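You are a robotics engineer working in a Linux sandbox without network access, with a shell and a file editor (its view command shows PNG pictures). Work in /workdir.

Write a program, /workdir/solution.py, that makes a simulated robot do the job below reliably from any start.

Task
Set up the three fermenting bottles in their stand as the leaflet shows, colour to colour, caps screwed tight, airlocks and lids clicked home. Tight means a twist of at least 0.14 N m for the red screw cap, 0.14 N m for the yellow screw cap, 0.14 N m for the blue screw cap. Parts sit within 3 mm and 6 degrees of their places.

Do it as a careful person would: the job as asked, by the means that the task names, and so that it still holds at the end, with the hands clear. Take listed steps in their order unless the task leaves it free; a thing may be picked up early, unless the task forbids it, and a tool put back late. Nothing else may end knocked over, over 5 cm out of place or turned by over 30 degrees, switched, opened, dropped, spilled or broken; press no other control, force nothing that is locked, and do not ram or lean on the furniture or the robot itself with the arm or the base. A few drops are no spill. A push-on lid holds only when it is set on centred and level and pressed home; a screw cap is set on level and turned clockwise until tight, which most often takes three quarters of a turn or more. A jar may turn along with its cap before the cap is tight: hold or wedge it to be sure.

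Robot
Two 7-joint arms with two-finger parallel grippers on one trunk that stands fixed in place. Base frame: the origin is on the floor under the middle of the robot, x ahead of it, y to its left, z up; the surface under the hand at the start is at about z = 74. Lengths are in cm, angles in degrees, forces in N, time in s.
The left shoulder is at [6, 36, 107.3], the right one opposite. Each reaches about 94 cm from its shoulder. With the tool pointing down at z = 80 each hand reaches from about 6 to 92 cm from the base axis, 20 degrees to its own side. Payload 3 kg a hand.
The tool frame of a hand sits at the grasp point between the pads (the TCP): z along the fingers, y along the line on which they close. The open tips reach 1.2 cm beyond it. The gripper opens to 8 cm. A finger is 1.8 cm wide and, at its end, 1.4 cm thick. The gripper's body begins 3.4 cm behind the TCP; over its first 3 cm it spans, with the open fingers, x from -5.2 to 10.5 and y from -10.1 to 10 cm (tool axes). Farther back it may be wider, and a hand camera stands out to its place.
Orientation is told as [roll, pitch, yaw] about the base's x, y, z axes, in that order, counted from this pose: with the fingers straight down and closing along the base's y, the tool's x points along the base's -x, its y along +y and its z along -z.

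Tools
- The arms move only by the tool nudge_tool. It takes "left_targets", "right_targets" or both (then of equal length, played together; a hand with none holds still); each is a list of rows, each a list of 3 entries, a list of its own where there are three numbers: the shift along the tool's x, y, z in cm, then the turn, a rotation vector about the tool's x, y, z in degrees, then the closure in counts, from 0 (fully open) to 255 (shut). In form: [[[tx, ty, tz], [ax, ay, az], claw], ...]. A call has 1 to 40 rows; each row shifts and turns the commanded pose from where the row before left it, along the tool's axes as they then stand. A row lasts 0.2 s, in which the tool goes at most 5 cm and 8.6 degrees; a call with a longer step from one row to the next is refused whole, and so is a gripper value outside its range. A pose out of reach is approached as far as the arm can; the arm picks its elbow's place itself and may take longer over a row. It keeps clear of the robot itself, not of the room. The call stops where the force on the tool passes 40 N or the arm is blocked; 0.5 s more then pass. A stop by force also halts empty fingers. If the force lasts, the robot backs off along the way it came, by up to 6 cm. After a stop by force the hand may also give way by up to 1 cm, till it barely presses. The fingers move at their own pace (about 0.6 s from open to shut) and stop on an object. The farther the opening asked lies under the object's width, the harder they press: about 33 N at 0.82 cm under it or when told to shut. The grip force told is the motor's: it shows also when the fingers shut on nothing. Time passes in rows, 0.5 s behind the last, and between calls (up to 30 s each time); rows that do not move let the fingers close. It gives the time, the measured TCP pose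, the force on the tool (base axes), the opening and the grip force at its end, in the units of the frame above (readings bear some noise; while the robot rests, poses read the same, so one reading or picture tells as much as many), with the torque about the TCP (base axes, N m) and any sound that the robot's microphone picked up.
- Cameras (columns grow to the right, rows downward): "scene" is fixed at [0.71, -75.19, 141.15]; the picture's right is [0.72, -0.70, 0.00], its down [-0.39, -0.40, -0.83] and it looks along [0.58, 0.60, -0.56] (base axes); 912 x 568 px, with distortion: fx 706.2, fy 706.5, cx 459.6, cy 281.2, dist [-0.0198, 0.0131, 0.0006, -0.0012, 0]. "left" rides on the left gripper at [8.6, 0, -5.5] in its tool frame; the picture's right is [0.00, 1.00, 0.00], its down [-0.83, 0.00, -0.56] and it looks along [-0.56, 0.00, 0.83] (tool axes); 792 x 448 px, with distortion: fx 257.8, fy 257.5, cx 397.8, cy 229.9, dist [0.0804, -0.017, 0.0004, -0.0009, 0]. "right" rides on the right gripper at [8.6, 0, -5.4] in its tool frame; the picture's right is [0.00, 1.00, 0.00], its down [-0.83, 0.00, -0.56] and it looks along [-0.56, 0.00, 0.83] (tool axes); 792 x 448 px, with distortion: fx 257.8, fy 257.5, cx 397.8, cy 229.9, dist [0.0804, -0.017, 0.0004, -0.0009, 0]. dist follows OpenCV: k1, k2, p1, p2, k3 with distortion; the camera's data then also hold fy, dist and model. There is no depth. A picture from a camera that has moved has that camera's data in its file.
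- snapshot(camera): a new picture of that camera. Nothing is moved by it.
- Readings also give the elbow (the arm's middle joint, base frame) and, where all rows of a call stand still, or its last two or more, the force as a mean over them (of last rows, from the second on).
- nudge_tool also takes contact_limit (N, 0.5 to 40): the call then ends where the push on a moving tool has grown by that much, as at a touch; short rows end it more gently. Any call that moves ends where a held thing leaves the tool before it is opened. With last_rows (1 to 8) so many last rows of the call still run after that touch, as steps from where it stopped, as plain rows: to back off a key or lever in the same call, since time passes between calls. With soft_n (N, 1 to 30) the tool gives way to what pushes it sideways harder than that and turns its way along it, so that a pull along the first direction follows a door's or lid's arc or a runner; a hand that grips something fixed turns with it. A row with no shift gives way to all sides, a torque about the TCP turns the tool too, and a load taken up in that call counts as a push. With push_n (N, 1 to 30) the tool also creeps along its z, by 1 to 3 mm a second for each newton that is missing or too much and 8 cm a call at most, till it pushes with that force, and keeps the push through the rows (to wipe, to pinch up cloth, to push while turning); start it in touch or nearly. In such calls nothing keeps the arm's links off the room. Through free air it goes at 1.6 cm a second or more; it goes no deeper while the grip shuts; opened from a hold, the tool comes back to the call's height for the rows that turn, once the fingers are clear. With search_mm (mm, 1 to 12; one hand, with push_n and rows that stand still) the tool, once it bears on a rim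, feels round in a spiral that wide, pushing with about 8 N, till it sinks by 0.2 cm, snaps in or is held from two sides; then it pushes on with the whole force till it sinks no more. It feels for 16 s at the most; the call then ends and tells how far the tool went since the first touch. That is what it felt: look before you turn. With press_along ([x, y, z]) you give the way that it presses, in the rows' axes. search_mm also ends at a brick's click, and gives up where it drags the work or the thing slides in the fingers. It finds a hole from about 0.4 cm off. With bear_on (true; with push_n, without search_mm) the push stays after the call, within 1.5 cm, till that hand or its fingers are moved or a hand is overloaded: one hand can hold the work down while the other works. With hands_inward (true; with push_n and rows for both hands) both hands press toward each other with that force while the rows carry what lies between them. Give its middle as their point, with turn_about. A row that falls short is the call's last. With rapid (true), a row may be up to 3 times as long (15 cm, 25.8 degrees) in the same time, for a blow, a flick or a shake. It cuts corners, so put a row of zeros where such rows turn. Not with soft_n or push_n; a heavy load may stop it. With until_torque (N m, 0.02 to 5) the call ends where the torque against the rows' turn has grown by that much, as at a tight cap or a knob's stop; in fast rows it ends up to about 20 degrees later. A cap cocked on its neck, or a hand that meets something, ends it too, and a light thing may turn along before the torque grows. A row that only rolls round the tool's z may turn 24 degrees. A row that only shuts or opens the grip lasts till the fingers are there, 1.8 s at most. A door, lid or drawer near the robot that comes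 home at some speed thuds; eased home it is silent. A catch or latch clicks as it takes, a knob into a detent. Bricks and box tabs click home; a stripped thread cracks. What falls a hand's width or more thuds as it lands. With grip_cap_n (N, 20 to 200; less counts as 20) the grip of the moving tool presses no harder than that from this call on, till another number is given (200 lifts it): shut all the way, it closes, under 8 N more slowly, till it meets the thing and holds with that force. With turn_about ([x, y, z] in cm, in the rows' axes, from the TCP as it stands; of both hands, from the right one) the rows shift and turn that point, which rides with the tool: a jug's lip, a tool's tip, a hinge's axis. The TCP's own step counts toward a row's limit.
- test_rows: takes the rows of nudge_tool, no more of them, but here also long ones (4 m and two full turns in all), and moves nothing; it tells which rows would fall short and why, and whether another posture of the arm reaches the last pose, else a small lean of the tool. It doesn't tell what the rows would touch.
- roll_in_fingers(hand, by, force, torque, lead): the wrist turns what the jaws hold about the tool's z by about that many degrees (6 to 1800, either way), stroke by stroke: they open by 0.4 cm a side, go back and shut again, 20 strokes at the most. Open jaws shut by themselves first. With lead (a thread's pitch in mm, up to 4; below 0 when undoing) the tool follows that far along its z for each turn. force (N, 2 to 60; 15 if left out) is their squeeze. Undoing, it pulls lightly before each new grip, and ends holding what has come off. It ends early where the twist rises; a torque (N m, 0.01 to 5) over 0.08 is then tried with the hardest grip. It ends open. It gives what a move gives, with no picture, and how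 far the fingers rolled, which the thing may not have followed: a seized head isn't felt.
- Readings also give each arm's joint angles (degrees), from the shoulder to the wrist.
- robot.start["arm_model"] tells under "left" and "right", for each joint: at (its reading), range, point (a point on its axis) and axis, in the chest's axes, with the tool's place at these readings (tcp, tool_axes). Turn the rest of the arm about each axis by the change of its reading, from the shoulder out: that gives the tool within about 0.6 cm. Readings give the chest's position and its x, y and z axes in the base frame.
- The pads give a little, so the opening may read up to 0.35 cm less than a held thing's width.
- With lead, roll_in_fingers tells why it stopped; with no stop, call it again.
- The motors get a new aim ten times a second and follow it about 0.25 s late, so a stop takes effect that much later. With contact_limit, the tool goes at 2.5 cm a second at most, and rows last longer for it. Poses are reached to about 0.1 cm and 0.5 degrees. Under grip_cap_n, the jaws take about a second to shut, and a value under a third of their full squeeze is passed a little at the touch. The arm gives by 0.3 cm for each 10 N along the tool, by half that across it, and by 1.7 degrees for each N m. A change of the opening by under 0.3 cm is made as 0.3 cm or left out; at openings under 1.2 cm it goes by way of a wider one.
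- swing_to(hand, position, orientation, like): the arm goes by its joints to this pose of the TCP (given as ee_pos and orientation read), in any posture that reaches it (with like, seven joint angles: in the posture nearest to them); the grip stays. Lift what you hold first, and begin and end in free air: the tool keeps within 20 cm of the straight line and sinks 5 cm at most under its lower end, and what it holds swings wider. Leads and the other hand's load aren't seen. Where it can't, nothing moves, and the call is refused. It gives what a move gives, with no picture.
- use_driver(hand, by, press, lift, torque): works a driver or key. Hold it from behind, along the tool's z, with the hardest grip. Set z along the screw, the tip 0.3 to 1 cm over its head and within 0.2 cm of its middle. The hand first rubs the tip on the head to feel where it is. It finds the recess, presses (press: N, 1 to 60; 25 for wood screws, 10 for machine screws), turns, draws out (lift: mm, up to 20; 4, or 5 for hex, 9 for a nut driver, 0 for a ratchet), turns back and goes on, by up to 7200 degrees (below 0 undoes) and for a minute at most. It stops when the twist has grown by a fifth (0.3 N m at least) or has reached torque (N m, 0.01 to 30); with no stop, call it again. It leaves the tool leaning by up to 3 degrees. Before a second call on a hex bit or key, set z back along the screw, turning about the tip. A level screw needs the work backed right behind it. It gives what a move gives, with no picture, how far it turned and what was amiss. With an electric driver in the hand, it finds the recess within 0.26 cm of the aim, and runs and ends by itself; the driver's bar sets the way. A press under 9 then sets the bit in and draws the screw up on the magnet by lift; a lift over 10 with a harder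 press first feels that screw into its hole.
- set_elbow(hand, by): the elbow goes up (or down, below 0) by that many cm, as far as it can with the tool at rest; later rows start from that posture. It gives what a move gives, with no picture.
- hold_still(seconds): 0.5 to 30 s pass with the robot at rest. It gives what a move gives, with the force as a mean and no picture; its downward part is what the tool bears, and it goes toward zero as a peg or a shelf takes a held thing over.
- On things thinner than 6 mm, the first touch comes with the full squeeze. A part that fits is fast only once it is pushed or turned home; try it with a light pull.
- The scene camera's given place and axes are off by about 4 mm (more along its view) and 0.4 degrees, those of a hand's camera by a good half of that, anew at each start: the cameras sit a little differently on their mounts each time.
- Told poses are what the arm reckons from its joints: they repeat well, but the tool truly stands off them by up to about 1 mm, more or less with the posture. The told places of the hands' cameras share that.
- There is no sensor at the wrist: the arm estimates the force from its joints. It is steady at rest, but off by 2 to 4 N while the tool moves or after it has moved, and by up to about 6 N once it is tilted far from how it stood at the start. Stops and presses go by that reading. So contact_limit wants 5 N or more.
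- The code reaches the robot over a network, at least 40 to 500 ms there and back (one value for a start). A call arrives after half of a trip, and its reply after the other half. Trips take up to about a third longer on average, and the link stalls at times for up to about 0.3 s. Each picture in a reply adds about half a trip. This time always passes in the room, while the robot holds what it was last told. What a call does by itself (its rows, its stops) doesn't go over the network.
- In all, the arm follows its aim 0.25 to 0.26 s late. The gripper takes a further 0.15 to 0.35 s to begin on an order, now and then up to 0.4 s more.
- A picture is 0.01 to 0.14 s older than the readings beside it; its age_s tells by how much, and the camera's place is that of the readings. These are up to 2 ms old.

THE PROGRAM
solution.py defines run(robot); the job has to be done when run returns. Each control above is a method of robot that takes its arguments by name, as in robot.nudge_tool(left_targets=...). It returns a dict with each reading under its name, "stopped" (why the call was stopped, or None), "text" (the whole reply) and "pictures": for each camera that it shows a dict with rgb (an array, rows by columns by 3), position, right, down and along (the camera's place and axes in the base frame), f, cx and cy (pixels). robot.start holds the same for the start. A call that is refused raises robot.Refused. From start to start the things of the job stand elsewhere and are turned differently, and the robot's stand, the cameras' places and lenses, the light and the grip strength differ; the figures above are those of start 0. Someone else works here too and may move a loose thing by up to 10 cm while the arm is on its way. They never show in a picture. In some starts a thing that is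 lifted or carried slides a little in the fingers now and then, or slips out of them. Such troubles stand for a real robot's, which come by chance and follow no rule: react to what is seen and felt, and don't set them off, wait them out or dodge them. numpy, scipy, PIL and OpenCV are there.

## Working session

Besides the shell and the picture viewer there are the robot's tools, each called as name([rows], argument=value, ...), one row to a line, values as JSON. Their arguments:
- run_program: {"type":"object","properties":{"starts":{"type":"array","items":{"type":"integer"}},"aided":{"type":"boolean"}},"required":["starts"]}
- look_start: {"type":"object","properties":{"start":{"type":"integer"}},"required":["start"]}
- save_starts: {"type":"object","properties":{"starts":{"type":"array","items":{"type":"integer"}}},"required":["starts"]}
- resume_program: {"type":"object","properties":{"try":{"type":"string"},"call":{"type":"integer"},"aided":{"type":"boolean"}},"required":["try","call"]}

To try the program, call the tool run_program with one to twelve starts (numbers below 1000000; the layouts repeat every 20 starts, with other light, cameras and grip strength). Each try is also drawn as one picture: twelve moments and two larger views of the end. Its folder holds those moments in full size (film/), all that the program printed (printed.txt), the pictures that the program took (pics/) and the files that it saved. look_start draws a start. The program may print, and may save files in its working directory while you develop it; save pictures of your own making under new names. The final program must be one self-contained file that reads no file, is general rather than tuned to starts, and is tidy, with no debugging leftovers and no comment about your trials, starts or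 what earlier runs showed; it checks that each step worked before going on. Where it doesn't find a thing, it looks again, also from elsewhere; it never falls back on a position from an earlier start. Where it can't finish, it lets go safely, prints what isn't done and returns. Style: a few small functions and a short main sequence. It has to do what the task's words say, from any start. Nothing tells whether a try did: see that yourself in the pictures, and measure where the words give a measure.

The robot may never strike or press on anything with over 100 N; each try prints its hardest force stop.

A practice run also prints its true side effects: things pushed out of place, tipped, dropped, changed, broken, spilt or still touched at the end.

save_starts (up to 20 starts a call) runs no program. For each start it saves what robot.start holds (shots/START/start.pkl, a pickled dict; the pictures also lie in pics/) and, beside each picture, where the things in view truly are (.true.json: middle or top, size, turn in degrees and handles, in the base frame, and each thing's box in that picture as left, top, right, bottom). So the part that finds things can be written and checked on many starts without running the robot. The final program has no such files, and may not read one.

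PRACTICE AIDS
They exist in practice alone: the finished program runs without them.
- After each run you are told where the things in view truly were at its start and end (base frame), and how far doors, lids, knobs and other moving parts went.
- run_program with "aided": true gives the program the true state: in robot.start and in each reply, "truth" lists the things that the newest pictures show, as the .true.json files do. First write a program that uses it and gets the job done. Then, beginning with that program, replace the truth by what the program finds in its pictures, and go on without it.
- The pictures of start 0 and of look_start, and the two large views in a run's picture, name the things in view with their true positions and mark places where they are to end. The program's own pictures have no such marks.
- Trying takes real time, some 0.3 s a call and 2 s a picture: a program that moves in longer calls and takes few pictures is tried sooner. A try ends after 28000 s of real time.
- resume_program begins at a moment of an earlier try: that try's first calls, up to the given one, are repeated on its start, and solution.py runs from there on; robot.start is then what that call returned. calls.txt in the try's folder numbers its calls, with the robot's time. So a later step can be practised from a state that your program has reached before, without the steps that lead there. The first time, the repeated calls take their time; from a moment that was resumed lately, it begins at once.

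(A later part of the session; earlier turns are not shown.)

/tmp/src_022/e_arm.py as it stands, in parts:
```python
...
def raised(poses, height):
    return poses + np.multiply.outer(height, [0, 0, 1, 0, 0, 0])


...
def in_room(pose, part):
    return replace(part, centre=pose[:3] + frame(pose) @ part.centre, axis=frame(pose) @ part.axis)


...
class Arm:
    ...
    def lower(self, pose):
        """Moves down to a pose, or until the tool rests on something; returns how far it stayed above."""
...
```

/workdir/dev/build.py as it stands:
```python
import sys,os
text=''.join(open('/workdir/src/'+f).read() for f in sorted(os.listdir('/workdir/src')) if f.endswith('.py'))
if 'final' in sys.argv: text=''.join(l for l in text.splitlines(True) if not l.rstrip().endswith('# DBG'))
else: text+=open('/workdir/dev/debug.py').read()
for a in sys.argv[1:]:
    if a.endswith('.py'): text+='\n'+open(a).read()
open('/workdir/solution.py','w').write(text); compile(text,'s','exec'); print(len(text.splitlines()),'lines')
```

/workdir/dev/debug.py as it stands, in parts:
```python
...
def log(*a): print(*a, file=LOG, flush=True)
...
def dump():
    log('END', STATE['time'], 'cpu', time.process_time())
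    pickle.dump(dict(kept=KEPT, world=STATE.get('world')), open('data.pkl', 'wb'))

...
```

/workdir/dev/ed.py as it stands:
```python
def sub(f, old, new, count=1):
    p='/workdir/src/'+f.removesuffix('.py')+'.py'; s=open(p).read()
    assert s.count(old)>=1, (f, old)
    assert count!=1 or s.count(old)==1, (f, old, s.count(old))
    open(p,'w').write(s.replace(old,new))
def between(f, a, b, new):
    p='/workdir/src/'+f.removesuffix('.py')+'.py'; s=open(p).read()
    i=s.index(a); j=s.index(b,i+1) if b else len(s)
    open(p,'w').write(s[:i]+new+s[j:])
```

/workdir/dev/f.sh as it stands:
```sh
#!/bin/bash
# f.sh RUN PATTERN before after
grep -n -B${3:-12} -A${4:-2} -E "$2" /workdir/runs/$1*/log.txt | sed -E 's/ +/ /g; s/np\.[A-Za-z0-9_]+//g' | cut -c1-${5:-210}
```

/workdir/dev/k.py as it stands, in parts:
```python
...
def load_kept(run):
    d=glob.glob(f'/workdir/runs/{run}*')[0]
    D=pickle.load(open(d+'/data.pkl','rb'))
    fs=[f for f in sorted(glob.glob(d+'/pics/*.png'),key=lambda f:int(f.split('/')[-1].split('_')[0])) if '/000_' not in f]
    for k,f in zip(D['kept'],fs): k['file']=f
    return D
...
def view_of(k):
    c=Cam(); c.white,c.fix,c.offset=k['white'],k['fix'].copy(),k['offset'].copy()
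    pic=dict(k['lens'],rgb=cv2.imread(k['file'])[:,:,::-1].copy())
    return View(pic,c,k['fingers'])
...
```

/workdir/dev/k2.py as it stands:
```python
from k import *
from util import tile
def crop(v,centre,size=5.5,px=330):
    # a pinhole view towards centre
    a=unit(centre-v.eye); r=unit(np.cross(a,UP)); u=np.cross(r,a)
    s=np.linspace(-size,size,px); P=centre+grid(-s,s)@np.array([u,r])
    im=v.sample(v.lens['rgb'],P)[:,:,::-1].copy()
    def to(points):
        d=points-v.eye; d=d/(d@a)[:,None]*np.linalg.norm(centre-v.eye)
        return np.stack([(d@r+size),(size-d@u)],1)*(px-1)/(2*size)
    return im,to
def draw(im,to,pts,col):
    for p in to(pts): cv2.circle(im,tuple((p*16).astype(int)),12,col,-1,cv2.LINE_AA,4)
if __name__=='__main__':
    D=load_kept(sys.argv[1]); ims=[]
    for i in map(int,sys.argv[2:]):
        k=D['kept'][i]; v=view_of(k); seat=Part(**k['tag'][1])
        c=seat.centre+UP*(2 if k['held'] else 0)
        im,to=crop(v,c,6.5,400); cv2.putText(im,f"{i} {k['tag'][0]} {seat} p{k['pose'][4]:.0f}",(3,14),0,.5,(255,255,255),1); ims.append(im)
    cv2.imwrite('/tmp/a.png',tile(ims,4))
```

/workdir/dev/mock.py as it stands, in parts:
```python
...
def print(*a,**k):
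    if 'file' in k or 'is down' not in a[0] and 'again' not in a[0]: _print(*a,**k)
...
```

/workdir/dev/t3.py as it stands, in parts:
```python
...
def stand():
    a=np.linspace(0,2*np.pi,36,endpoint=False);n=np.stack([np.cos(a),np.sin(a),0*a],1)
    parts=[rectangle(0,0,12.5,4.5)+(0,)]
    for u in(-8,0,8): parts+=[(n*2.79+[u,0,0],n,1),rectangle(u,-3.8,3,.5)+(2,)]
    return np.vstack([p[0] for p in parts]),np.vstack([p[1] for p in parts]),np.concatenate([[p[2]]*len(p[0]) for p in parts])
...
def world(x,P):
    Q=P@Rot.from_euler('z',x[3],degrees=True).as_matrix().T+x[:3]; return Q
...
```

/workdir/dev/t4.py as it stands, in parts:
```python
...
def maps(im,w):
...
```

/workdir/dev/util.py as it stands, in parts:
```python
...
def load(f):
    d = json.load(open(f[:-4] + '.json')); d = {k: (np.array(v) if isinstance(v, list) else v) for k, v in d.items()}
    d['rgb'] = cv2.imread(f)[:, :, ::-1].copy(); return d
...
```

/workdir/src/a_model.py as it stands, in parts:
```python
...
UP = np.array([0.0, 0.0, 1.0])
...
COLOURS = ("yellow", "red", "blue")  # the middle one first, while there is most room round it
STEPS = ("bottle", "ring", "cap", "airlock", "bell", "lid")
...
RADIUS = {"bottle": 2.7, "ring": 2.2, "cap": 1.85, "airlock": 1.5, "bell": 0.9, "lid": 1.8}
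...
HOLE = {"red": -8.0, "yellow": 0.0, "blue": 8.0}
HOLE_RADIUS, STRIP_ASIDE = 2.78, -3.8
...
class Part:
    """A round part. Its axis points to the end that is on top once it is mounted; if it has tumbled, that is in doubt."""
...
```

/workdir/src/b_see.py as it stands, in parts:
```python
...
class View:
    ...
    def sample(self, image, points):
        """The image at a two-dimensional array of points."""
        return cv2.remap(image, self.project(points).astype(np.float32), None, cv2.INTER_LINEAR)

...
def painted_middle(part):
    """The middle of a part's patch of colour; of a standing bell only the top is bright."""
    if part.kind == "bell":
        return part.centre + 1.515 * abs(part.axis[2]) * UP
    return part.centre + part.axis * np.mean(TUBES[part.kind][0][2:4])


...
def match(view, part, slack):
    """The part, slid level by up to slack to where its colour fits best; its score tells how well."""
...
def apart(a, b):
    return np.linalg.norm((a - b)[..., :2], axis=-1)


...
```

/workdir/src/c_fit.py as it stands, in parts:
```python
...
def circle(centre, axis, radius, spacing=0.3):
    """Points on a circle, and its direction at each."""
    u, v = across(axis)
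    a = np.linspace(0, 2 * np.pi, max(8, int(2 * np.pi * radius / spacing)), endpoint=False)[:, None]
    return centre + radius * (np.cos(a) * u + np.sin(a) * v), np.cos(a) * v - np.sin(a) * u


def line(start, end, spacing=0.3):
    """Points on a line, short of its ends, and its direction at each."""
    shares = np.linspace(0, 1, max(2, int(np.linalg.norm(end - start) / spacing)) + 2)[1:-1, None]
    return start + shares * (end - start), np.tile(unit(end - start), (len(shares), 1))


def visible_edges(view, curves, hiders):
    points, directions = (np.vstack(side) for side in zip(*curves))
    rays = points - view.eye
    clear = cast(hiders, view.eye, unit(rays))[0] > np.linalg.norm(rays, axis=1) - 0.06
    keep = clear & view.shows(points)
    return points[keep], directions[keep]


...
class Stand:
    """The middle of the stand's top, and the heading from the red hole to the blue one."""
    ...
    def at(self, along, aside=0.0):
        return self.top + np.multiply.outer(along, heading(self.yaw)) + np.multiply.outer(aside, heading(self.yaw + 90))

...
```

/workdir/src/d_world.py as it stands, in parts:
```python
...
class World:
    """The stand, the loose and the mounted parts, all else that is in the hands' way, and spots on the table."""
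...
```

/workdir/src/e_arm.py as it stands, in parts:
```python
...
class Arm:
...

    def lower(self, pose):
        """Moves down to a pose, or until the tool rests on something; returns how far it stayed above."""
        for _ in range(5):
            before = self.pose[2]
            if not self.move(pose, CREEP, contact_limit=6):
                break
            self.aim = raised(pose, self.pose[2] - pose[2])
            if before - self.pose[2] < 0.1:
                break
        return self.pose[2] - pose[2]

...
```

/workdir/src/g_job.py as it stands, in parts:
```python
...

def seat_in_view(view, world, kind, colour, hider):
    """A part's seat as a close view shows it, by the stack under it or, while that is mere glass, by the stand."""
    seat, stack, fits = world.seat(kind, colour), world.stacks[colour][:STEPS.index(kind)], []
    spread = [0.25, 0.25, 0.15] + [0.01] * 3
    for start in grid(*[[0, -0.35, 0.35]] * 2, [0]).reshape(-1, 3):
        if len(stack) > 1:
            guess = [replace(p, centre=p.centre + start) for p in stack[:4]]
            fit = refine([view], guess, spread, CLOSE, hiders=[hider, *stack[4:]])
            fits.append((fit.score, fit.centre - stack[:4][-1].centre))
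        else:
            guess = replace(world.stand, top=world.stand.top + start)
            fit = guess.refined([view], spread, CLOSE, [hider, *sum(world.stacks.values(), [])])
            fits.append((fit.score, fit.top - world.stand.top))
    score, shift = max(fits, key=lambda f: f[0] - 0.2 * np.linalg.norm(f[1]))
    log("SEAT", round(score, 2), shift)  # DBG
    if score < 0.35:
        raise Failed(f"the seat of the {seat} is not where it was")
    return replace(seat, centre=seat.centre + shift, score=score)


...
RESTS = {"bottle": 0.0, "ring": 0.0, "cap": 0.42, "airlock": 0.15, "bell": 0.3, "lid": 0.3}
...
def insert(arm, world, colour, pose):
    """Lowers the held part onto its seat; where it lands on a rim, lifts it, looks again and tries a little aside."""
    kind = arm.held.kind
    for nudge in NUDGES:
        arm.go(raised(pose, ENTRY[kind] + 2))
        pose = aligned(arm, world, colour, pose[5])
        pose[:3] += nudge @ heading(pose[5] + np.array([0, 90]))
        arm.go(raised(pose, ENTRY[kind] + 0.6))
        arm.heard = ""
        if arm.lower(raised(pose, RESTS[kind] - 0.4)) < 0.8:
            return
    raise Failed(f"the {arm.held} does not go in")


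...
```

```bash
cd /workdir && dev/f.sh 033_start515 "^DRAG" 3 45 230; echo; awk '{d=$2-p; p=$2; printf "%s:%s(%.1f) ", $1, substr($4,1,2), d} NR%14==0{print ""}' runs/032_start515/calls.txt | sed -n 36,54p
```

```text
861-CONTRAST 0.08
862-LOOSE [('blue lid', [42.8, -10.4, 75.0], , (1.19)), ('blue airlock', [63.9, -42.1, 75.5], , (1.17)), ('yellow lid', [67.5, -30.7, 75.0], , (1.16)), ('white bell', [47.4, -42.0, 75.5], , (1.14)), ('red lid', [64.0, 12.2, 75.0],
863- #736 1303.0 r [ 32.03 -64.01 110.05 0.1 0. -0.2 ] miss [ 0.03 -0.01 0.05] F [ 0.5 -2. 0. ] w 8.0 w J [ 2 -42 -42 143 -28 73 -22] 
864:DRAG blue airlock [ 63.9 -42.13 75.5 ] right [ 67.21 -42.67 78. 0. 46. 110. ] [-7. 0. 0. 0. 0. 0.]
865- #738 1304.9 r [ 32.02 -64.01 109.95 0.1 0. -0.2 ] miss [-0.01 0. -0.1 ] F [ 1. -2. 0.4] w 0.0 J [ 2 -42 -42 143 -28 73 -22] 
866- #740 1311.1 r [ 49.84 -42.55 98.91 0.2 46. 110.1 ] miss [-0.16 0.12 -0.09] F [ 1.2 -1.3 -4.4] w 0.0 J [ 30 -14 -26 150 -70 54 -56] 
867- #741 1315.7 r [ 67.13 -42.56 84.01 0.1 45.9 110.5 ] miss [-0.09 0.11 0.01] F [ 0.5 -1. -3.3] w 0.0 J [ 25 34 -26 117 -62 34 -53] 
868- #742 1319.9 r [ 67.19 -42.66 78.07 -0.3 46.1 110.1 ] miss [-0.03 0.01 1.37] F [ 0.7 -1.6 -2.1] w 0.0 c J [ 24 42 -26 113 -64 31 -46] stopped in row 18 (right hand): the force on the tool changed by as much as was asked; the c
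869- #743 1321.1 r [ 67.21 -42.65 78.07 -0.2 46.1 110.1 ] miss [-0.01 0.02 1.37] F [ 1.3 -0.9 -2.8] w 0.0 c J [ 24 42 -26 113 -64 31 -47] stopped in row 3 (right hand): the force on the tool changed by as much as was asked; the co
870- #744 1322.3 r [ 67.23 -42.62 78.07 -0.5 46.2 110. ] miss [0.01 0.05 0.43] F [ 1.5 -1. 3.6] w 0.0 J [ 25 42 -26 113 -64 31 -46] 
871- #745 1326.5 r [ 60.24 -42.62 78.33 -0.6 46.3 109.8 ] miss [0.02 0.05 0.69] F [ 0.1 -2.7 14.4] w 0.0 c J [ 30 36 -30 126 -73 29 -36] 
872- #746 1328.3 r [ 60.07 -42.75 83.63 -0.2 46. 110.2 ] miss [-0.15 -0.08 -0.01] F [ 0.8 -0.9 -4. ] w 0.0 J [ 30 27 -30 130 -71 33 -43] 
873-FAILED no hand could grasp the blue airlock
874- #747 1329.0 l [ 32.06 64.04 110.08 0. 0.1 -0.2 ] miss [0.03 0.03 0.07] F [-1.8 -0.3 1. ] w 8.0 J [-35 -31 -11 144 -6 66 -42] 
875- #748 1329.8 l [ 32.06 64.04 110.08 0. 0.1 -0.2 ] miss [0.03 0.03 0.07] F [-2. -0.2 1.1] w 8.0 J [-35 -31 -11 144 -6 66 -42] 
876- #749 1331.0 r [ 60.08 -42.73 83.63 -0.2 46.1 110.1 ] miss [-0.09 -0.04 -0.01] F [ 0.9 -0.7 -3.9] w 3.01 J [ 30 27 -30 130 -71 33 -43] 
877- #750 1332.8 r [ 60.07 -42.71 89.66 -0.2 46. 110.2 ] miss [-0.1 -0.02 0.02] F [ 0.3 -1.2 -3.6] w 3.01 J [ 31 17 -30 132 -68 38 -50] 
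878- #752 1335.4 r [ 50.07 -42.57 99.11 -0.2 46.1 110.2 ] miss [0.07 0.14 0.11] F [ 1.1 -0.1 -4. ] w 3.01 J [ 32 -14 -28 150 -71 54 -55] 
879- #753 1339.1 r [ 31.95 -63.86 109.99 -0.2 -0.2 -0.1 ] miss [-0.05 0.14 -0.01] F [-0.4 -2.3 -0.3] w 3.01 J [ 4 -44 -43 143 -30 74 -21] 
880- #754 1340.7 r [ 32.05 -63.99 109.99 -0.3 -0.1 0. ] miss [ 0.05 0.01 -0.01] F [-0.2 -2.1 -1.1] w 3.01 w J [ 2 -43 -42 143 -28 73 -22] 
881- #755 1341.5 l [ 32.06 64.04 110.08 0. 0.1 -0.2 ] miss [0. 0. 0.] F [-1.7 2.1 -0.1] w 8.0 J [-35 -31 -11 144 -6 66 -42] 
882- #756 1343.7 l [ 34.95 28.99 110.05 0.6 14.8 0.2 ] miss [-0.05 -0.01 0.05] F [-0.6 1.2 0. ] w 8.0 J [-16 -40 23 146 14 87 -2] 
883- picture 101
884- #758 1346.7 l [ 41.96 1.05 110.08 -0.2 14.9 0. ] miss [-0.04 0.05 0.08] F [-2.1 1.7 2.9] w 8.0 J [-14 -4 53 116 13 79 35] 
885- picture 102
886- #760 1348.2 l [ 59.01 4.99 109.92 -0.2 15. 0. ] miss [ 0.01 -0.01 -0.08] F [-0.7 2.9 0.1] w 8.0 J [-10 26 48 86 -10 88 38] 
887- picture 103
888- #762 1351.1 l [ 51.03 34.9 110. -0.2 14.9 0. ] miss [ 0.03 -0.1 -0. ] F [-0.7 1.9 1.8] w 8.0 J [-35 -11 34 122 6 82 -4] 
889- picture 104
890- #764 1353.5 l [ 31.96 64.01 110.04 -0.2 -0.2 -0.2 ] miss [-0.04 0.01 0.04] F [-1.4 0.1 -0.7] w 8.0 J [-49 -31 2 145 1 66 -49] 
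891- #765 1354.9 r [ 32.03 -63.97 110. -0.3 -0.1 0. ] miss [-0.02 0.02 0.01] F [ 0.3 -1.3 -0.3] w 8.0 J [ 2 -43 -42 143 -28 73 -22] 
892- #766 1357.1 r [ 37.89 -29.07 110.2 0. 15.1 0. ] miss [-0.11 -0.07 0.2 ] F [-0.6 -2.3 0.4] w 8.0 J [ 21 -32 -9 142 -1 84 14] 
893- picture 105
894- #768 1358.6 r [ 54.01 -27.01 110.12 0.2 15.2 0.1 ] miss [ 0.01 -0.01 0.12] F [-1.3 -1.9 -0.4] w 8.0 J [ 21 -2 -11 114 2 83 9] 
895- picture 106
896- #770 1360.8 r [ 58.94 -57.1 109.91 0.4 15.1 0.1 ] miss [-0.06 -0.1 -0.09] F [-0.4 -1.7 -0.6] w 8.0 J [ 2 13 -24 97 0 86 -23] 
897- picture 107
898- #772 1363.5 r [ 49.03 -78.96 109.89 0.2 15.1 0.1 ] miss [ 0.03 0.04 -0.11] F [-0.2 -1.3 0. ] w 8.0 J [-12 20 -35 91 0 84 -47] 
899- picture 108
900- #774 1365.8 r [ 35.09 -82.97 109.88 0.2 15.1 0. ] miss [ 0.09 0.03 -0.12] F [ 0.8 -2.6 -0.1] w 8.0 J [-16 6 -40 107 -8 77 -53] 
901- picture 109
902- #776 1368.6 r [ 44.93 -61.11 109.91 0.2 15.1 0. ] miss [-0.07 -0.11 -0.09] F [-1.1 -2.1 0.1] w 8.0 J [ -4 -8 -25 121 -11 80 -25] 
903- picture 110
904- #778 1370.7 r [ 32.02 -63.94 109.92 0.1 -0.1 0.3 ] miss [ 0.02 0.06 -0.08] F [-1.4 -1.9 -1. ] w 8.0 J [-11 -36 -31 144 -19 69 -30] 
905-STAND Stand(top=array([ 57.09, -11.83, 77. ]), yaw=(-85.81431480531076), score=0.7270668192245935) Stand(top=array([ 57.27, -11.76, 77. ]), yaw=(-85.74802100030895), score=0.0)
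906-CONTRAST 0.07
907-CONTRAST 0.05
908-CONTRAST 0.08
909-LOOSE [('blue lid', [42.8, -10.4, 75.0], , (1.19)), ('red lid', [64.0, 12.1, 75.0], , (1.17)), ('yellow lid', [67.5, -30.7, 75.0], , (1.14)), ('white bell', [60.0, -34.3, 75.6], , (1.12)), ('white bell', [47.4, -42.0, 75.5], ,

491:sn(0.1) 492:nu(0.9) 493:nu(3.2) 494:nu(1.7) 495:nu(1.8) 496:te(0.5) 497:te(0.5) 498:nu(1.6) 499:nu(3.0) 500:nu(2.4) 501:sn(0.1) 502:nu(1.6) 503:nu(2.3) 504:nu(1.0) 
505:nu(0.8) 506:nu(0.8) 507:nu(0.8) 508:nu(0.8) 509:nu(0.7) 510:nu(1.2) 511:nu(1.8) 512:sn(0.1) 513:sw(1.2) 514:te(0.6) 515:nu(1.0) 516:te(0.6) 517:nu(2.0) 518:nu(4.2) 
519:nu(4.3) 520:sn(0.1) 521:nu(0.9) 522:nu(3.2) 523:nu(1.2) 524:nu(1.8) 525:te(1.5) 526:te(0.1) 527:nu(2.4) 528:nu(3.4) 529:nu(3.9) 530:nu(3.4) 531:nu(1.2) 532:nu(1.9) 
533:nu(1.8) 534:sw(0.9) 535:te(0.2) 536:nu(3.6) 537:nu(4.2) 538:sw(1.3) 539:te(0.1) 540:te(0.6) 541:nu(1.2) 542:te(0.1) 543:nu(8.6) 544:nu(2.2) 545:nu(3.6) 546:sn(0.1) 
547:nu(0.9) 548:nu(3.2) 549:nu(1.8) 550:nu(1.8) 551:te(0.6) 552:te(0.6) 553:nu(1.6) 554:nu(4.4) 555:nu(3.0) 556:nu(1.0) 557:nu(2.4) 558:sn(0.0) 559:nu(1.7) 560:nu(2.2) 
561:nu(1.2) 562:nu(0.8) 563:nu(0.7) 564:nu(0.8) 565:nu(0.8) 566:nu(1.2) 567:nu(1.8) 568:sn(0.1) 569:te(0.9) 570:nu(2.8) 571:nu(2.5) 572:nu(2.3) 573:nu(2.6) 574:sw(3.2) 
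575:sw(0.8) 576:te(0.1) 577:nu(1.2) 578:te(0.2) 579:nu(5.7) 580:nu(4.4) 581:sn(0.1) 582:nu(0.9) 583:nu(2.4) 584:nu(0.9) 585:nu(0.7) 586:nu(0.8) 587:nu(0.9) 588:nu(1.8) 
589:sw(0.8) 590:te(0.2) 591:nu(1.4) 592:nu(2.3) 593:sw(0.8) 594:nu(1.2) 595:nu(2.1) 596:sn(0.1) 597:nu(2.2) 598:sn(0.1) 599:nu(1.4) 600:sn(0.1) 601:nu(2.1) 602:sn(0.1) 
603:nu(2.2) 604:nu(0.8) 605:nu(2.6) 606:sn(0.1) 607:nu(1.4) 608:sn(0.1) 609:nu(2.1) 610:sn(0.1) 611:nu(1.8) 612:sn(0.1) 613:nu(1.5) 614:sn(0.0) 615:nu(1.9) 616:sn(0.1) 
617:nu(1.6) 618:sw(17.5) 619:te(0.2) 620:nu(1.0) 621:te(0.1) 622:nu(7.4) 623:nu(3.6) 624:sn(0.1) 625:nu(0.9) 626:nu(2.5) 627:nu(1.0) 628:nu(0.8) 629:nu(0.8) 630:nu(1.2) 
631:nu(1.8) 632:te(0.1) 633:nu(1.4) 634:nu(4.8) 635:nu(0.8) 636:sw(0.8) 637:nu(0.7) 638:nu(1.8) 639:sn(0.1) 640:nu(2.8) 641:sn(0.1) 642:nu(2.2) 643:sn(0.1) 644:nu(2.8) 
645:sn(0.1) 646:nu(1.9) 647:nu(0.8) 648:nu(2.7) 649:sn(0.1) 650:nu(2.2) 651:sn(0.1) 652:nu(2.8) 653:sn(0.1) 654:nu(2.6) 655:sn(0.1) 656:nu(2.3) 657:sn(0.0) 658:nu(2.7) 
659:sn(0.0) 660:nu(2.5) 661:sw(21.4) 662:te(0.5) 663:nu(1.6) 664:te(0.5) 665:nu(5.8) 666:nu(4.7) 667:nu(4.1) 668:nu(1.2) 669:nu(1.2) 670:nu(4.2) 671:nu(1.8) 672:nu(0.8) 
673:nu(0.7) 674:nu(1.2) 675:nu(1.8) 676:te(0.5) 677:nu(1.1) 678:nu(3.6) 679:sw(0.9) 680:nu(0.7) 681:nu(2.4) 682:sn(0.1) 683:nu(2.8) 684:sn(0.0) 685:nu(2.3) 686:sn(0.0) 
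687:nu(2.2) 688:sn(0.1) 689:nu(3.0) 690:nu(1.6) 691:nu(2.2) 692:sn(0.1) 693:nu(2.2) 694:sn(0.1) 695:nu(2.8) 696:sn(0.1) 697:nu(1.8) 698:sn(0.1) 699:nu(1.5) 700:sn(0.0) 
701:nu(2.7) 702:sn(0.0) 703:nu(2.1) 704:sw(20.8) 705:te(0.3) 706:nu(8.5) 707:nu(1.4) 708:nu(0.8) 709:sn(0.1) 710:te(0.5) 711:te(0.4) 712:nu(1.2) 713:te(0.2) 714:nu(0.8) 
715:nu(4.8) 716:nu(3.5) 717:sn(0.1) 718:nu(1.1) 719:nu(3.2) 720:nu(1.7) 721:nu(1.7) 722:te(0.8) 723:te(0.6) 724:nu(1.4) 725:nu(5.8) 726:nu(3.0) 727:nu(1.0) 728:nu(1.4) 
729:sn(0.1) 730:nu(1.6) 731:nu(2.2) 732:nu(1.1) 733:nu(0.8) 734:nu(0.8) 735:nu(0.8) 736:nu(0.8) 737:nu(0.7) 738:nu(1.6) 739:nu(1.8) 740:sn(0.1) 741:te(1.4) 742:te(0.5) 
743:nu(1.2) 744:te(0.6) 745:nu(2.0) 746:nu(3.1) 747:nu(4.4) 748:sn(0.0) 749:nu(0.9) 750:nu(3.2) 751:nu(1.2) 752:nu(1.8) 753:te(0.2) 754:te(0.1) 755:nu(2.4) 756:nu(3.0) 
```

```bash
cd /workdir && cat > solution.py <<'E'
def run(robot):
    s = robot.start
    print(s.get("stopped"), {k: s[k] for k in s if k.startswith("right") or k in ("time_s", "heard")})
E
```

```text
(no output)
```

resume_program(try="032_start515", call=584)

```text
start 515: the program ran to its end; ended at 1015 s after 0 calls; force stops 1, the hardest at 40 N; side effects: none; picture: runs/034_start515/film.png
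truly, at the start (base frame, cm): bottle stand middle [57.3, -11.7, 75.5], turned -86.0 degrees; red brew bottle middle [75.3, 19.6, 80.3], turned -98.0 degrees; red neck ring middle [55.2, 16.4, 74.5], turned -58.0 degrees; airlock bell middle [60.1, -34.2, 75.5], turned 51.0 degrees; yellow brew bottle middle [67.9, 28.7, 80.3], turned 151.0 degrees; yellow neck ring middle [44.1, 29.9, 74.5], turned -179.0 degrees; airlock bell middle [47.5, -41.9, 75.5], turned 77.0 degrees; blue brew bottle middle [52.3, 7.8, 80.3], turned -96.0 degrees; blue neck ring middle [44.7, 11.4, 74.5], turned -65.0 degrees; airlock bell middle [76.5, -46.1, 75.5], turned -42.0 degrees; red screw cap middle [58.1, 29.4, 75.1], turned 104.0 degrees; red airlock middle [54.9, -47.9, 75.5], turned -160.0 degrees; red vented lid middle [67.7, -11.6, 75.0], turned 174.0 degrees; yellow screw cap middle [77.5, 28.2, 75.1], turned 89.0 degrees; yellow airlock middle [74.2, -37.6, 75.5], turned 114.0 degrees; yellow vented lid middle [67.5, -30.6, 75.0], turned -146.0 degrees
truly, at the end (base frame, cm): bottle stand middle [57.3, -11.8, 75.5], turned -86.0 degrees; red brew bottle middle [56.8, -3.8, 81.3], turned -65.0 degrees; red neck ring middle [56.9, -3.9, 85.2], turned -44.0 degrees; airlock bell middle [60.1, -34.2, 75.5], turned 51.0 degrees; yellow brew bottle middle [57.3, -11.9, 81.3], turned -174.0 degrees; yellow neck ring middle [57.3, -11.9, 85.2], turned -163.0 degrees; airlock bell middle [47.5, -41.9, 75.5], turned 77.0 degrees; blue brew bottle middle [57.9, -19.8, 81.3], turned -67.0 degrees; blue neck ring middle [58.0, -19.8, 85.2], turned -28.0 degrees; airlock bell middle [76.5, -46.1, 75.5], turned -42.0 degrees; red screw cap middle [56.8, -3.8, 87.4], turned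 -123.0 degrees; red airlock middle [56.8, -3.8, 89.8], turned 77.0 degrees; red vented lid middle [63.9, 12.2, 75.0], turned 124.0 degrees; yellow screw cap middle [57.3, -11.9, 87.4], turned -64.0 degrees; yellow airlock middle [57.3, -11.9, 89.8], turned -53.0 degrees; yellow vented lid middle [67.5, -30.6, 75.0], turned -146.0 degrees
stopped in row 2 (right hand): the force on the tool passed its limit at 40 N (the readings are from after the stop); the commanded pose is now the measured one {'time_s': 1015.3, 'right_ee_pos': [64.05, -42.05, 77.81], 'right_orientation': [0.1, 0.1, -12.9], 'right_wrist_force': [1.0, -2.4, 0.6], 'right_ft_torque': [0.46, 0.26, -0.08], 'right_opening': 7.33, 'right_gripper_force': 0.1, 'right_joint angles': [15.1, 36.6, -19.9, 117.4, 24.1, 30.0, -9.4], 'right_elbow': [30.92, -32.2, 128.08], "right joints allow a turn about the tool's z of": [150.0, -250.0]}
```

```bash
cd /workdir && export OMP_NUM_THREADS=1 && python dev/build.py final >/dev/null && python - <<'E'
import glob,re,numpy as np,collections
S=collections.defaultdict(list)
for f in sorted(glob.glob('runs/02[789]_*/log.txt')+glob.glob('runs/033_*/log.txt')):
    ctx=None; seq=[]
    def flush():
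        global seq
        if seq and seq[0][1]: S[ctx].append((f[5:17],seq))
        seq=[]
    for l in open(f):
        m=re.match(r'\s+#\d+ [\d.]+ [lr] \[(.*?)\] miss \[(.*?)\] F \[(.*?)\] w [\d.]+ (\w*) J \[.*?\] (.*)',l)
        if m and m[4]=='c':
            seq.append((float(m[2].split()[2]),'stopped' in m[5],'snap' in m[5],float(m[3].split()[2]))); continue
        if m or l[:1].isupper(): flush()
        w=l.split()
        if w and w[0] in('HOVER',): ctx='seat '+w[2]
        if w and w[0]=='FIT': ctx='pick'
        if w and w[0]=='PICKED': ctx='aside'
        if w and w[0]=='CAP': ctx='tighten'
        if w and w[0]=='DRAG': ctx='drag'
for k,v in S.items():
    gain=np.array([s[0][0]-s[-1][0] for _,s in v]); last=np.array([s[-1][0] for _,s in v])
    print(k,len(v),'calls',collections.Counter(len(s) for _,s in v),'gain pct',np.percentile(gain,[50,90,100]).round(2),'last',np.percentile(last,[5,50,95]).round(2),'snap1',sum(s[0][2] for _,s in v),'snap later',sum(any(x[2] for x in s[1:]) for _,s in v))
    for r,s in [x for x in v if x[1][0][0]-x[1][-1][0]>0.2][:6]: print('     ',r,[(a,b,c) for a,b,c,d in s])
E
```

```text
pick 8 calls Counter({2: 8}) gain pct [0.01 0.04 0.05] last [0.06 2.17 2.3 ] snap1 0 snap later 0
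aside 49 calls Counter({2: 49}) gain pct [0.   0.01 0.02] last [0.22 0.28 0.48] snap1 0 snap later 0
seat bottle 81 calls Counter({2: 81}) gain pct [0.   0.01 0.03] last [0.3  0.41 2.13] snap1 0 snap later 0
seat ring 88 calls Counter({2: 79, 3: 9}) gain pct [0.   0.25 2.79] last [0.32 0.41 3.07] snap1 0 snap later 0
      028_start135 [(3.07, True, False), (0.43, True, False), (0.4, True, False)]
      028_start138 [(3.14, True, False), (0.47, True, False), (0.47, True, False)]
      028_start138 [(3.08, True, False), (0.38, True, False), (0.38, True, False)]
      029_start162 [(3.1, True, False), (0.33, True, False), (0.32, True, False)]
      029_start170 [(3.15, True, False), (0.37, True, False), (0.36, True, False)]
      029_start177 [(3.15, True, False), (0.4, True, False), (0.4, True, False)]
seat cap 119 calls Counter({2: 106, 3: 13}) gain pct [0.   0.41 0.8 ] last [0.29 0.43 1.32] snap1 0 snap later 0
      027_start101 [(0.98, True, False), (0.39, True, False), (0.4, True, False)]
      028_start120 [(1.21, True, False), (0.93, True, False), (0.84, True, False)]
      028_start134 [(1.03, True, False), (0.27, True, False), (0.27, True, False)]
      028_start135 [(1.14, True, False), (0.43, True, False), (0.42, True, False)]
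      028_start141 [(0.95, True, False), (0.28, True, False), (0.27, False, False)]
      029_start154 [(1.14, True, False), (0.34, True, False), (0.34, True, False)]
seat airlock 76 calls Counter({2: 75, 3: 1}) gain pct [0.   0.01 1.58] last [0.34 0.4  0.45] snap1 0 snap later 0
      029_start164 [(1.92, True, False), (0.36, True, False), (0.34, True, False)]
seat bell 65 calls Counter({2: 65}) gain pct [0.   0.01 0.02] last [0.16 0.34 0.5 ] snap1 0 snap later 0
seat lid 29 calls Counter({2: 29}) gain pct [0.01 0.01 0.02] last [0.06 0.16 1.66] snap1 0 snap later 0
drag 3 calls Counter({2: 3}) gain pct [0.   0.01 0.01] last [0.93 1.37 1.38] snap1 0 snap later 0
```

```bash
cd /workdir && export OMP_NUM_THREADS=1 && cp -r src dev/src_030 && python - <<'E'
import sys; sys.path.insert(0,'dev')
from ed import *
sub('e_arm','''    def lower(self, pose):
        """Moves down to a pose, or until the tool rests on something; returns how far it stayed above."""
        for _ in range(5):
''','''    def lower(self, pose, pushes=1):
        """Moves down to a pose, or until the tool rests on something after so many pushes; returns how far it stayed above."""
        for _ in range(pushes):
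''')
sub('g_job','''arm.lower(raised(pose, RESTS[kind] - 0.4)) < 0.8''','''arm.lower(raised(pose, RESTS[kind] - 0.4), pushes=5) < 0.8''')
sub('g_job','''def seat_in_view(view, world, kind, colour, hider):
''','''def true_to_colour(view, world, hider):
    """Of the colour that a view shows on the stand's strips and the stacks, the share that belongs there."""
    hiders, own, total = [hider, *sum(world.stacks.values(), [])], 0, 1
    for colour, stack in world.stacks.items():
        strip = line(*world.stand.at(HOLE[colour] + np.array([-2.8, 2.8]), STRIP_ASIDE))
        points = visible_edges(view, [strip, *(circle(painted_middle(p), UP, RADIUS[p.kind] + 0.03) for p in stack)], hiders)[0]
        if len(points):
            seen = {c: view.sample(view.maps[c], points[None]).sum() for c in COLOURS}
            own, total = own + seen[colour], total + sum(seen.values())
    return own / total


def seat_in_view(view, world, kind, colour, hider):
''')
E
python dev/build.py; cat dev/n13.py; cat dev/lib.py | head -20; sed -n '/def rebuild/,/^if/p' dev/n2.py
```

```text
1548 lines
from n2 import *
# presence scores on the seat: the part that is there, and the next one that is not
def scores(view, world, kind, colour, expected):
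    seat = seat_in_view(view, world, kind, colour, world.seat(kind, colour))
    part, hiders = replace(seat, centre=seat.centre + expected * UP), world.stacks[colour] * (kind == "bell")
    fits = [refine([view], [part], [0.08, 0.08, 0.3, 1, 1, 1], reaches, hiders=hiders) for reaches in (CLOSE, CLOSE[3:])]
    fit = max(fits, key=lambda p: p.score)
    return round(fit.score,2), round(match(view, part, 0.3).score,2), round(fit.centre[2] - part.centre[2],2)
R={}
for d in sorted(glob.glob('/workdir/runs/028*'))[int(sys.argv[1])::2]:
    run=d.split('/')[-1]; D=load_kept(run); W=D['world']
    for i,k in enumerate(D['kept']):
        if not(k['tag'] and k['tag'][0] in('after','tight')): continue
        seat=Part(**k['tag'][1]); w=World(Stand(*W['stand'])); colour=min(COLOURS,key=lambda c:apart(w.stand.at(HOLE[c]),seat.centre)); n=STEPS.index(seat.kind)
        for kk in STEPS[:n]: w.stacks[colour].append(w.seat(kk,colour))
        w.centre_stack(colour,seat.centre); v=view_of(k); exp=0.42*(seat.kind=='cap' and k['tag'][0]=='after')
        try:
            R.setdefault((seat.kind,'there'),[]).append((*scores(v,w,seat.kind,colour,exp),run[-3:],i))
            if n<5 and not exp:
                w.stacks[colour].append(seat); R.setdefault((STEPS[n+1],'absent'),[]).append((*scores(v,w,STEPS[n+1],colour,0.42*(n==1)),run[-3:],i))
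        except Failed as e: print(run,i,e)
pickle.dump(R,open(f'/tmp/R{sys.argv[1]}.pkl','wb'))
from data import *
import time
exec(''.join(l for f in sorted(__import__('os').listdir('/workdir/src')) if f.endswith('.py') for l in open('/workdir/src/'+f) if not l.rstrip().endswith('# DBG')))
NAMES={'bottle':'brew bottle','ring':'neck ring','cap':'screw cap','airlock':'airlock','lid':'vented lid'}
def mkviews(data,tag='survey',cams=None):
    cams=cams or {a:Camera([e for e in data if e['arm']==a][0]['pic']) for a in('left','right')}
    out=[]
    for e in data:
        if e['tag']==tag:
            b=hand_balls(8)[:10]; b[:,:3]=b[:,:3]@e['R'].T+e['p']
            out.append(View(e['pic'],cams[e['arm']],b)); out[-1].arm=e['arm']
    return out,cams
def world_of(s):
    data,truth=dataset(s); views,cams=mkviews(data); cal,_=mkviews(data,'cal',cams)
    w=World(); w.stand=find_stand(views); first=w.stand
    w.stand=replace(w.stand,top=np.append(w.stand.top[:2],77))
    sc=[]
    for i,a in enumerate(cams):
        st=w.stand.refined([v for v in cal if v.arm==a],[1,1,.3,1e-3,1e-3,3,.2,.2,.2,.2,.2,.2],(14,12,10,8,6,4,3,2,2)); sc.append(round(st.score,2))
        if i==0: w.stand=Stand(np.append(st.top[:2],77),st.yaw)
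def rebuild(run, nth, counts):
    D=load_kept(run); W=D['world']; w=World(Stand(*W['stand']),W['leaflet'],W['wall'],W['clutter'])
    w.loose=[Part(*p) for p in W['loose']]; w.find_spots()
    for c,n in zip(COLOURS,counts):
        for k in STEPS[:n]: w.stacks[c].append(w.seat(k,c))
    line=[l for l in open(glob.glob(f'/workdir/runs/{run}*')[0]+'/log.txt') if l.startswith('LOOSE')][nth]
    L=eval(line[6:]); w.loose=[Part(n.split()[1],n.split()[0],np.array(c),UP if not ly else heading(0.)) for n,c,ly,s in L]
    return D,w
class R: pass
def arms_of(l=0):
    r=R(); r.start=pickle.load(open(f'/workdir/shots/{l}/start.pkl','rb')); return [Arm(r,s) for s in('left','right')]
if __name__=='__main__':
```

```bash
cd /workdir/dev && export OMP_NUM_THREADS=1 && cat > n14.py <<'E'
from n2 import *
# colour check at the seat: as it is, and with the stand believed 4 or 8 cm along its row
R={}
for d in sorted(glob.glob('/workdir/runs/02[789]*')+glob.glob('/workdir/runs/033*'))[int(sys.argv[1])::2]:
    run=d.split('/')[-1]; D=load_kept(run); W=D['world']
    for i,k in enumerate(D['kept']):
        if not(k['tag'] and k['tag'][0] in('after','tight','hover','cap') and k['tag'][1]): continue
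        seat=Part(**k['tag'][1]); v=view_of(k); st=Stand(*W['stand']); n=STEPS.index(seat.kind)
        colour=min(COLOURS,key=lambda c:apart(st.at(HOLE[c]),seat.centre)); out=[]
        for shift in (0,8,-8,4,-4):
            w=World(Stand(st.at(shift),st.yaw))
            for c in COLOURS:
                for kk in STEPS[:n+(COLOURS.index(c)<COLOURS.index(colour) or c==colour and k['tag'][0] in('tight','cap'))]: w.stacks[c].append(w.seat(kk,c))
            hider=in_room(k['pose'],Part(**k['held'])) if k['held'] else w.seat(seat.kind,colour)
            if shift:
                # what the program would look at: the seat it believes in is under the hand, the true stand lies aside
                c2=[c for c in COLOURS if abs(HOLE[c]+shift-HOLE[colour])<4.1]
                if not c2: out.append(np.nan); continue
                if not k['held']: hider=w.seat(seat.kind,c2[0])
            out.append(true_to_colour(v,w,hider))
        R.setdefault((seat.kind,k['tag'][0]),[]).append((out,run[-3:],i,colour))
pickle.dump(R,open(f'/tmp/R{sys.argv[1]}.pkl','wb'))
E
(python n14.py 0 & python n14.py 1; wait); cat > n15.py <<'E'
import pickle,numpy as np
np.set_printoptions(precision=2,suppress=True,linewidth=200)
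R={}
for j in (0,1):
    for k,v in pickle.load(open(f'/tmp/R{j}.pkl','rb')).items(): R.setdefault(k,[]).extend(v)
for k,v in R.items():
    A=np.array([x[0] for x in v]); o=A[:,0].argsort()[:3]
    print(k,len(v),'right',np.percentile(A[:,0],[0,5,50]),'8 off',np.nanpercentile(A[:,1:3],[50,95,100]),'4 off',np.nanpercentile(A[:,3:],[50,95,100]),[v[i][1:] for i in o])
E
python n15.py
```

```text
('bottle', 'hover') 86 right [0.89 0.94 0.97] 8 off [0.   0.03 0.12] 4 off [0.57 0.76 0.82] [('177', 27, 'red'), ('173', 26, 'red'), ('135', 27, 'red')]
('bottle', 'after') 81 right [0.93 0.96 0.98] 8 off [0.   0.   0.17] 4 off [0.58 0.79 0.87] [('123', 30, 'blue'), ('171', 30, 'blue'), ('103', 65, 'blue')]
('ring', 'hover') 90 right [0.89 0.96 0.98] 8 off [0.   0.03 0.06] 4 off [0.58 0.75 0.8 ] [('134', 93, 'red'), ('177', 37, 'red'), ('162', 38, 'blue')]
('ring', 'after') 80 right [0.94 0.96 0.98] 8 off [0.   0.02 0.03] 4 off [0.61 0.92 0.95] [('173', 36, 'red'), ('134', 94, 'red'), ('177', 38, 'red')]
('cap', 'hover') 122 right [0.91 0.97 0.98] 8 off [0.   0.02 0.14] 4 off [0.59 0.86 0.98] [('134', 110, 'red'), ('123', 46, 'red'), ('120', 58, 'red')]
('cap', 'after') 78 right [0.89 0.94 0.98] 8 off [0.   0.06 0.12] 4 off [0.6  0.86 0.92] [('101', 86, 'blue'), ('134', 111, 'red'), ('120', 59, 'red')]
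('cap', 'cap') 78 right [0.95 0.97 0.99] 8 off [0.   0.04 0.1 ] 4 off [0.61 0.83 0.94] [('134', 112, 'red'), ('123', 53, 'blue'), ('136', 65, 'red')]
('cap', 'tight') 78 right [0.94 0.95 0.99] 8 off [0.   0.04 0.1 ] 4 off [0.6  0.86 0.92] [('515', 70, 'blue'), ('135', 94, 'blue'), ('129', 49, 'red')]
('airlock', 'hover') 76 right [0.76 0.89 0.97] 8 off [0.   0.1  0.19] 4 off [0.58 0.75 0.86] [('165', 93, 'red'), ('134', 121, 'red'), ('120', 79, 'blue')]
('airlock', 'after') 76 right [0.7  0.85 0.96] 8 off [0.   0.09 0.23] 4 off [0.51 0.77 0.94] [('147', 69, 'blue'), ('120', 80, 'blue'), ('134', 122, 'red')]
('bell', 'hover') 72 right [0.96 0.97 0.99] 8 off [0.   0.03 0.06] 4 off [0.62 0.76 0.85] [('101', 106, 'red'), ('120', 85, 'red'), ('178', 93, 'red')]
('bell', 'after') 72 right [0.85 0.95 0.99] 8 off [0.   0.04 0.08] 4 off [0.6  0.74 0.78] [('134', 129, 'red'), ('101', 107, 'red'), ('120', 86, 'red')]
('lid', 'hover') 78 right [0.94 0.95 0.99] 8 off [0.01 0.05 0.09] 4 off [0.57 0.76 0.86] [('106', 208, 'red'), ('154', 113, 'blue'), ('101', 176, 'yellow')]
('lid', 'after') 70 right [0.9  0.96 0.99] 8 off [0.   0.04 0.19] 4 off [0.65 0.86 0.9 ] [('103', 235, 'red'), ('165', 116, 'blue'), ('106', 209, 'red')]
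```

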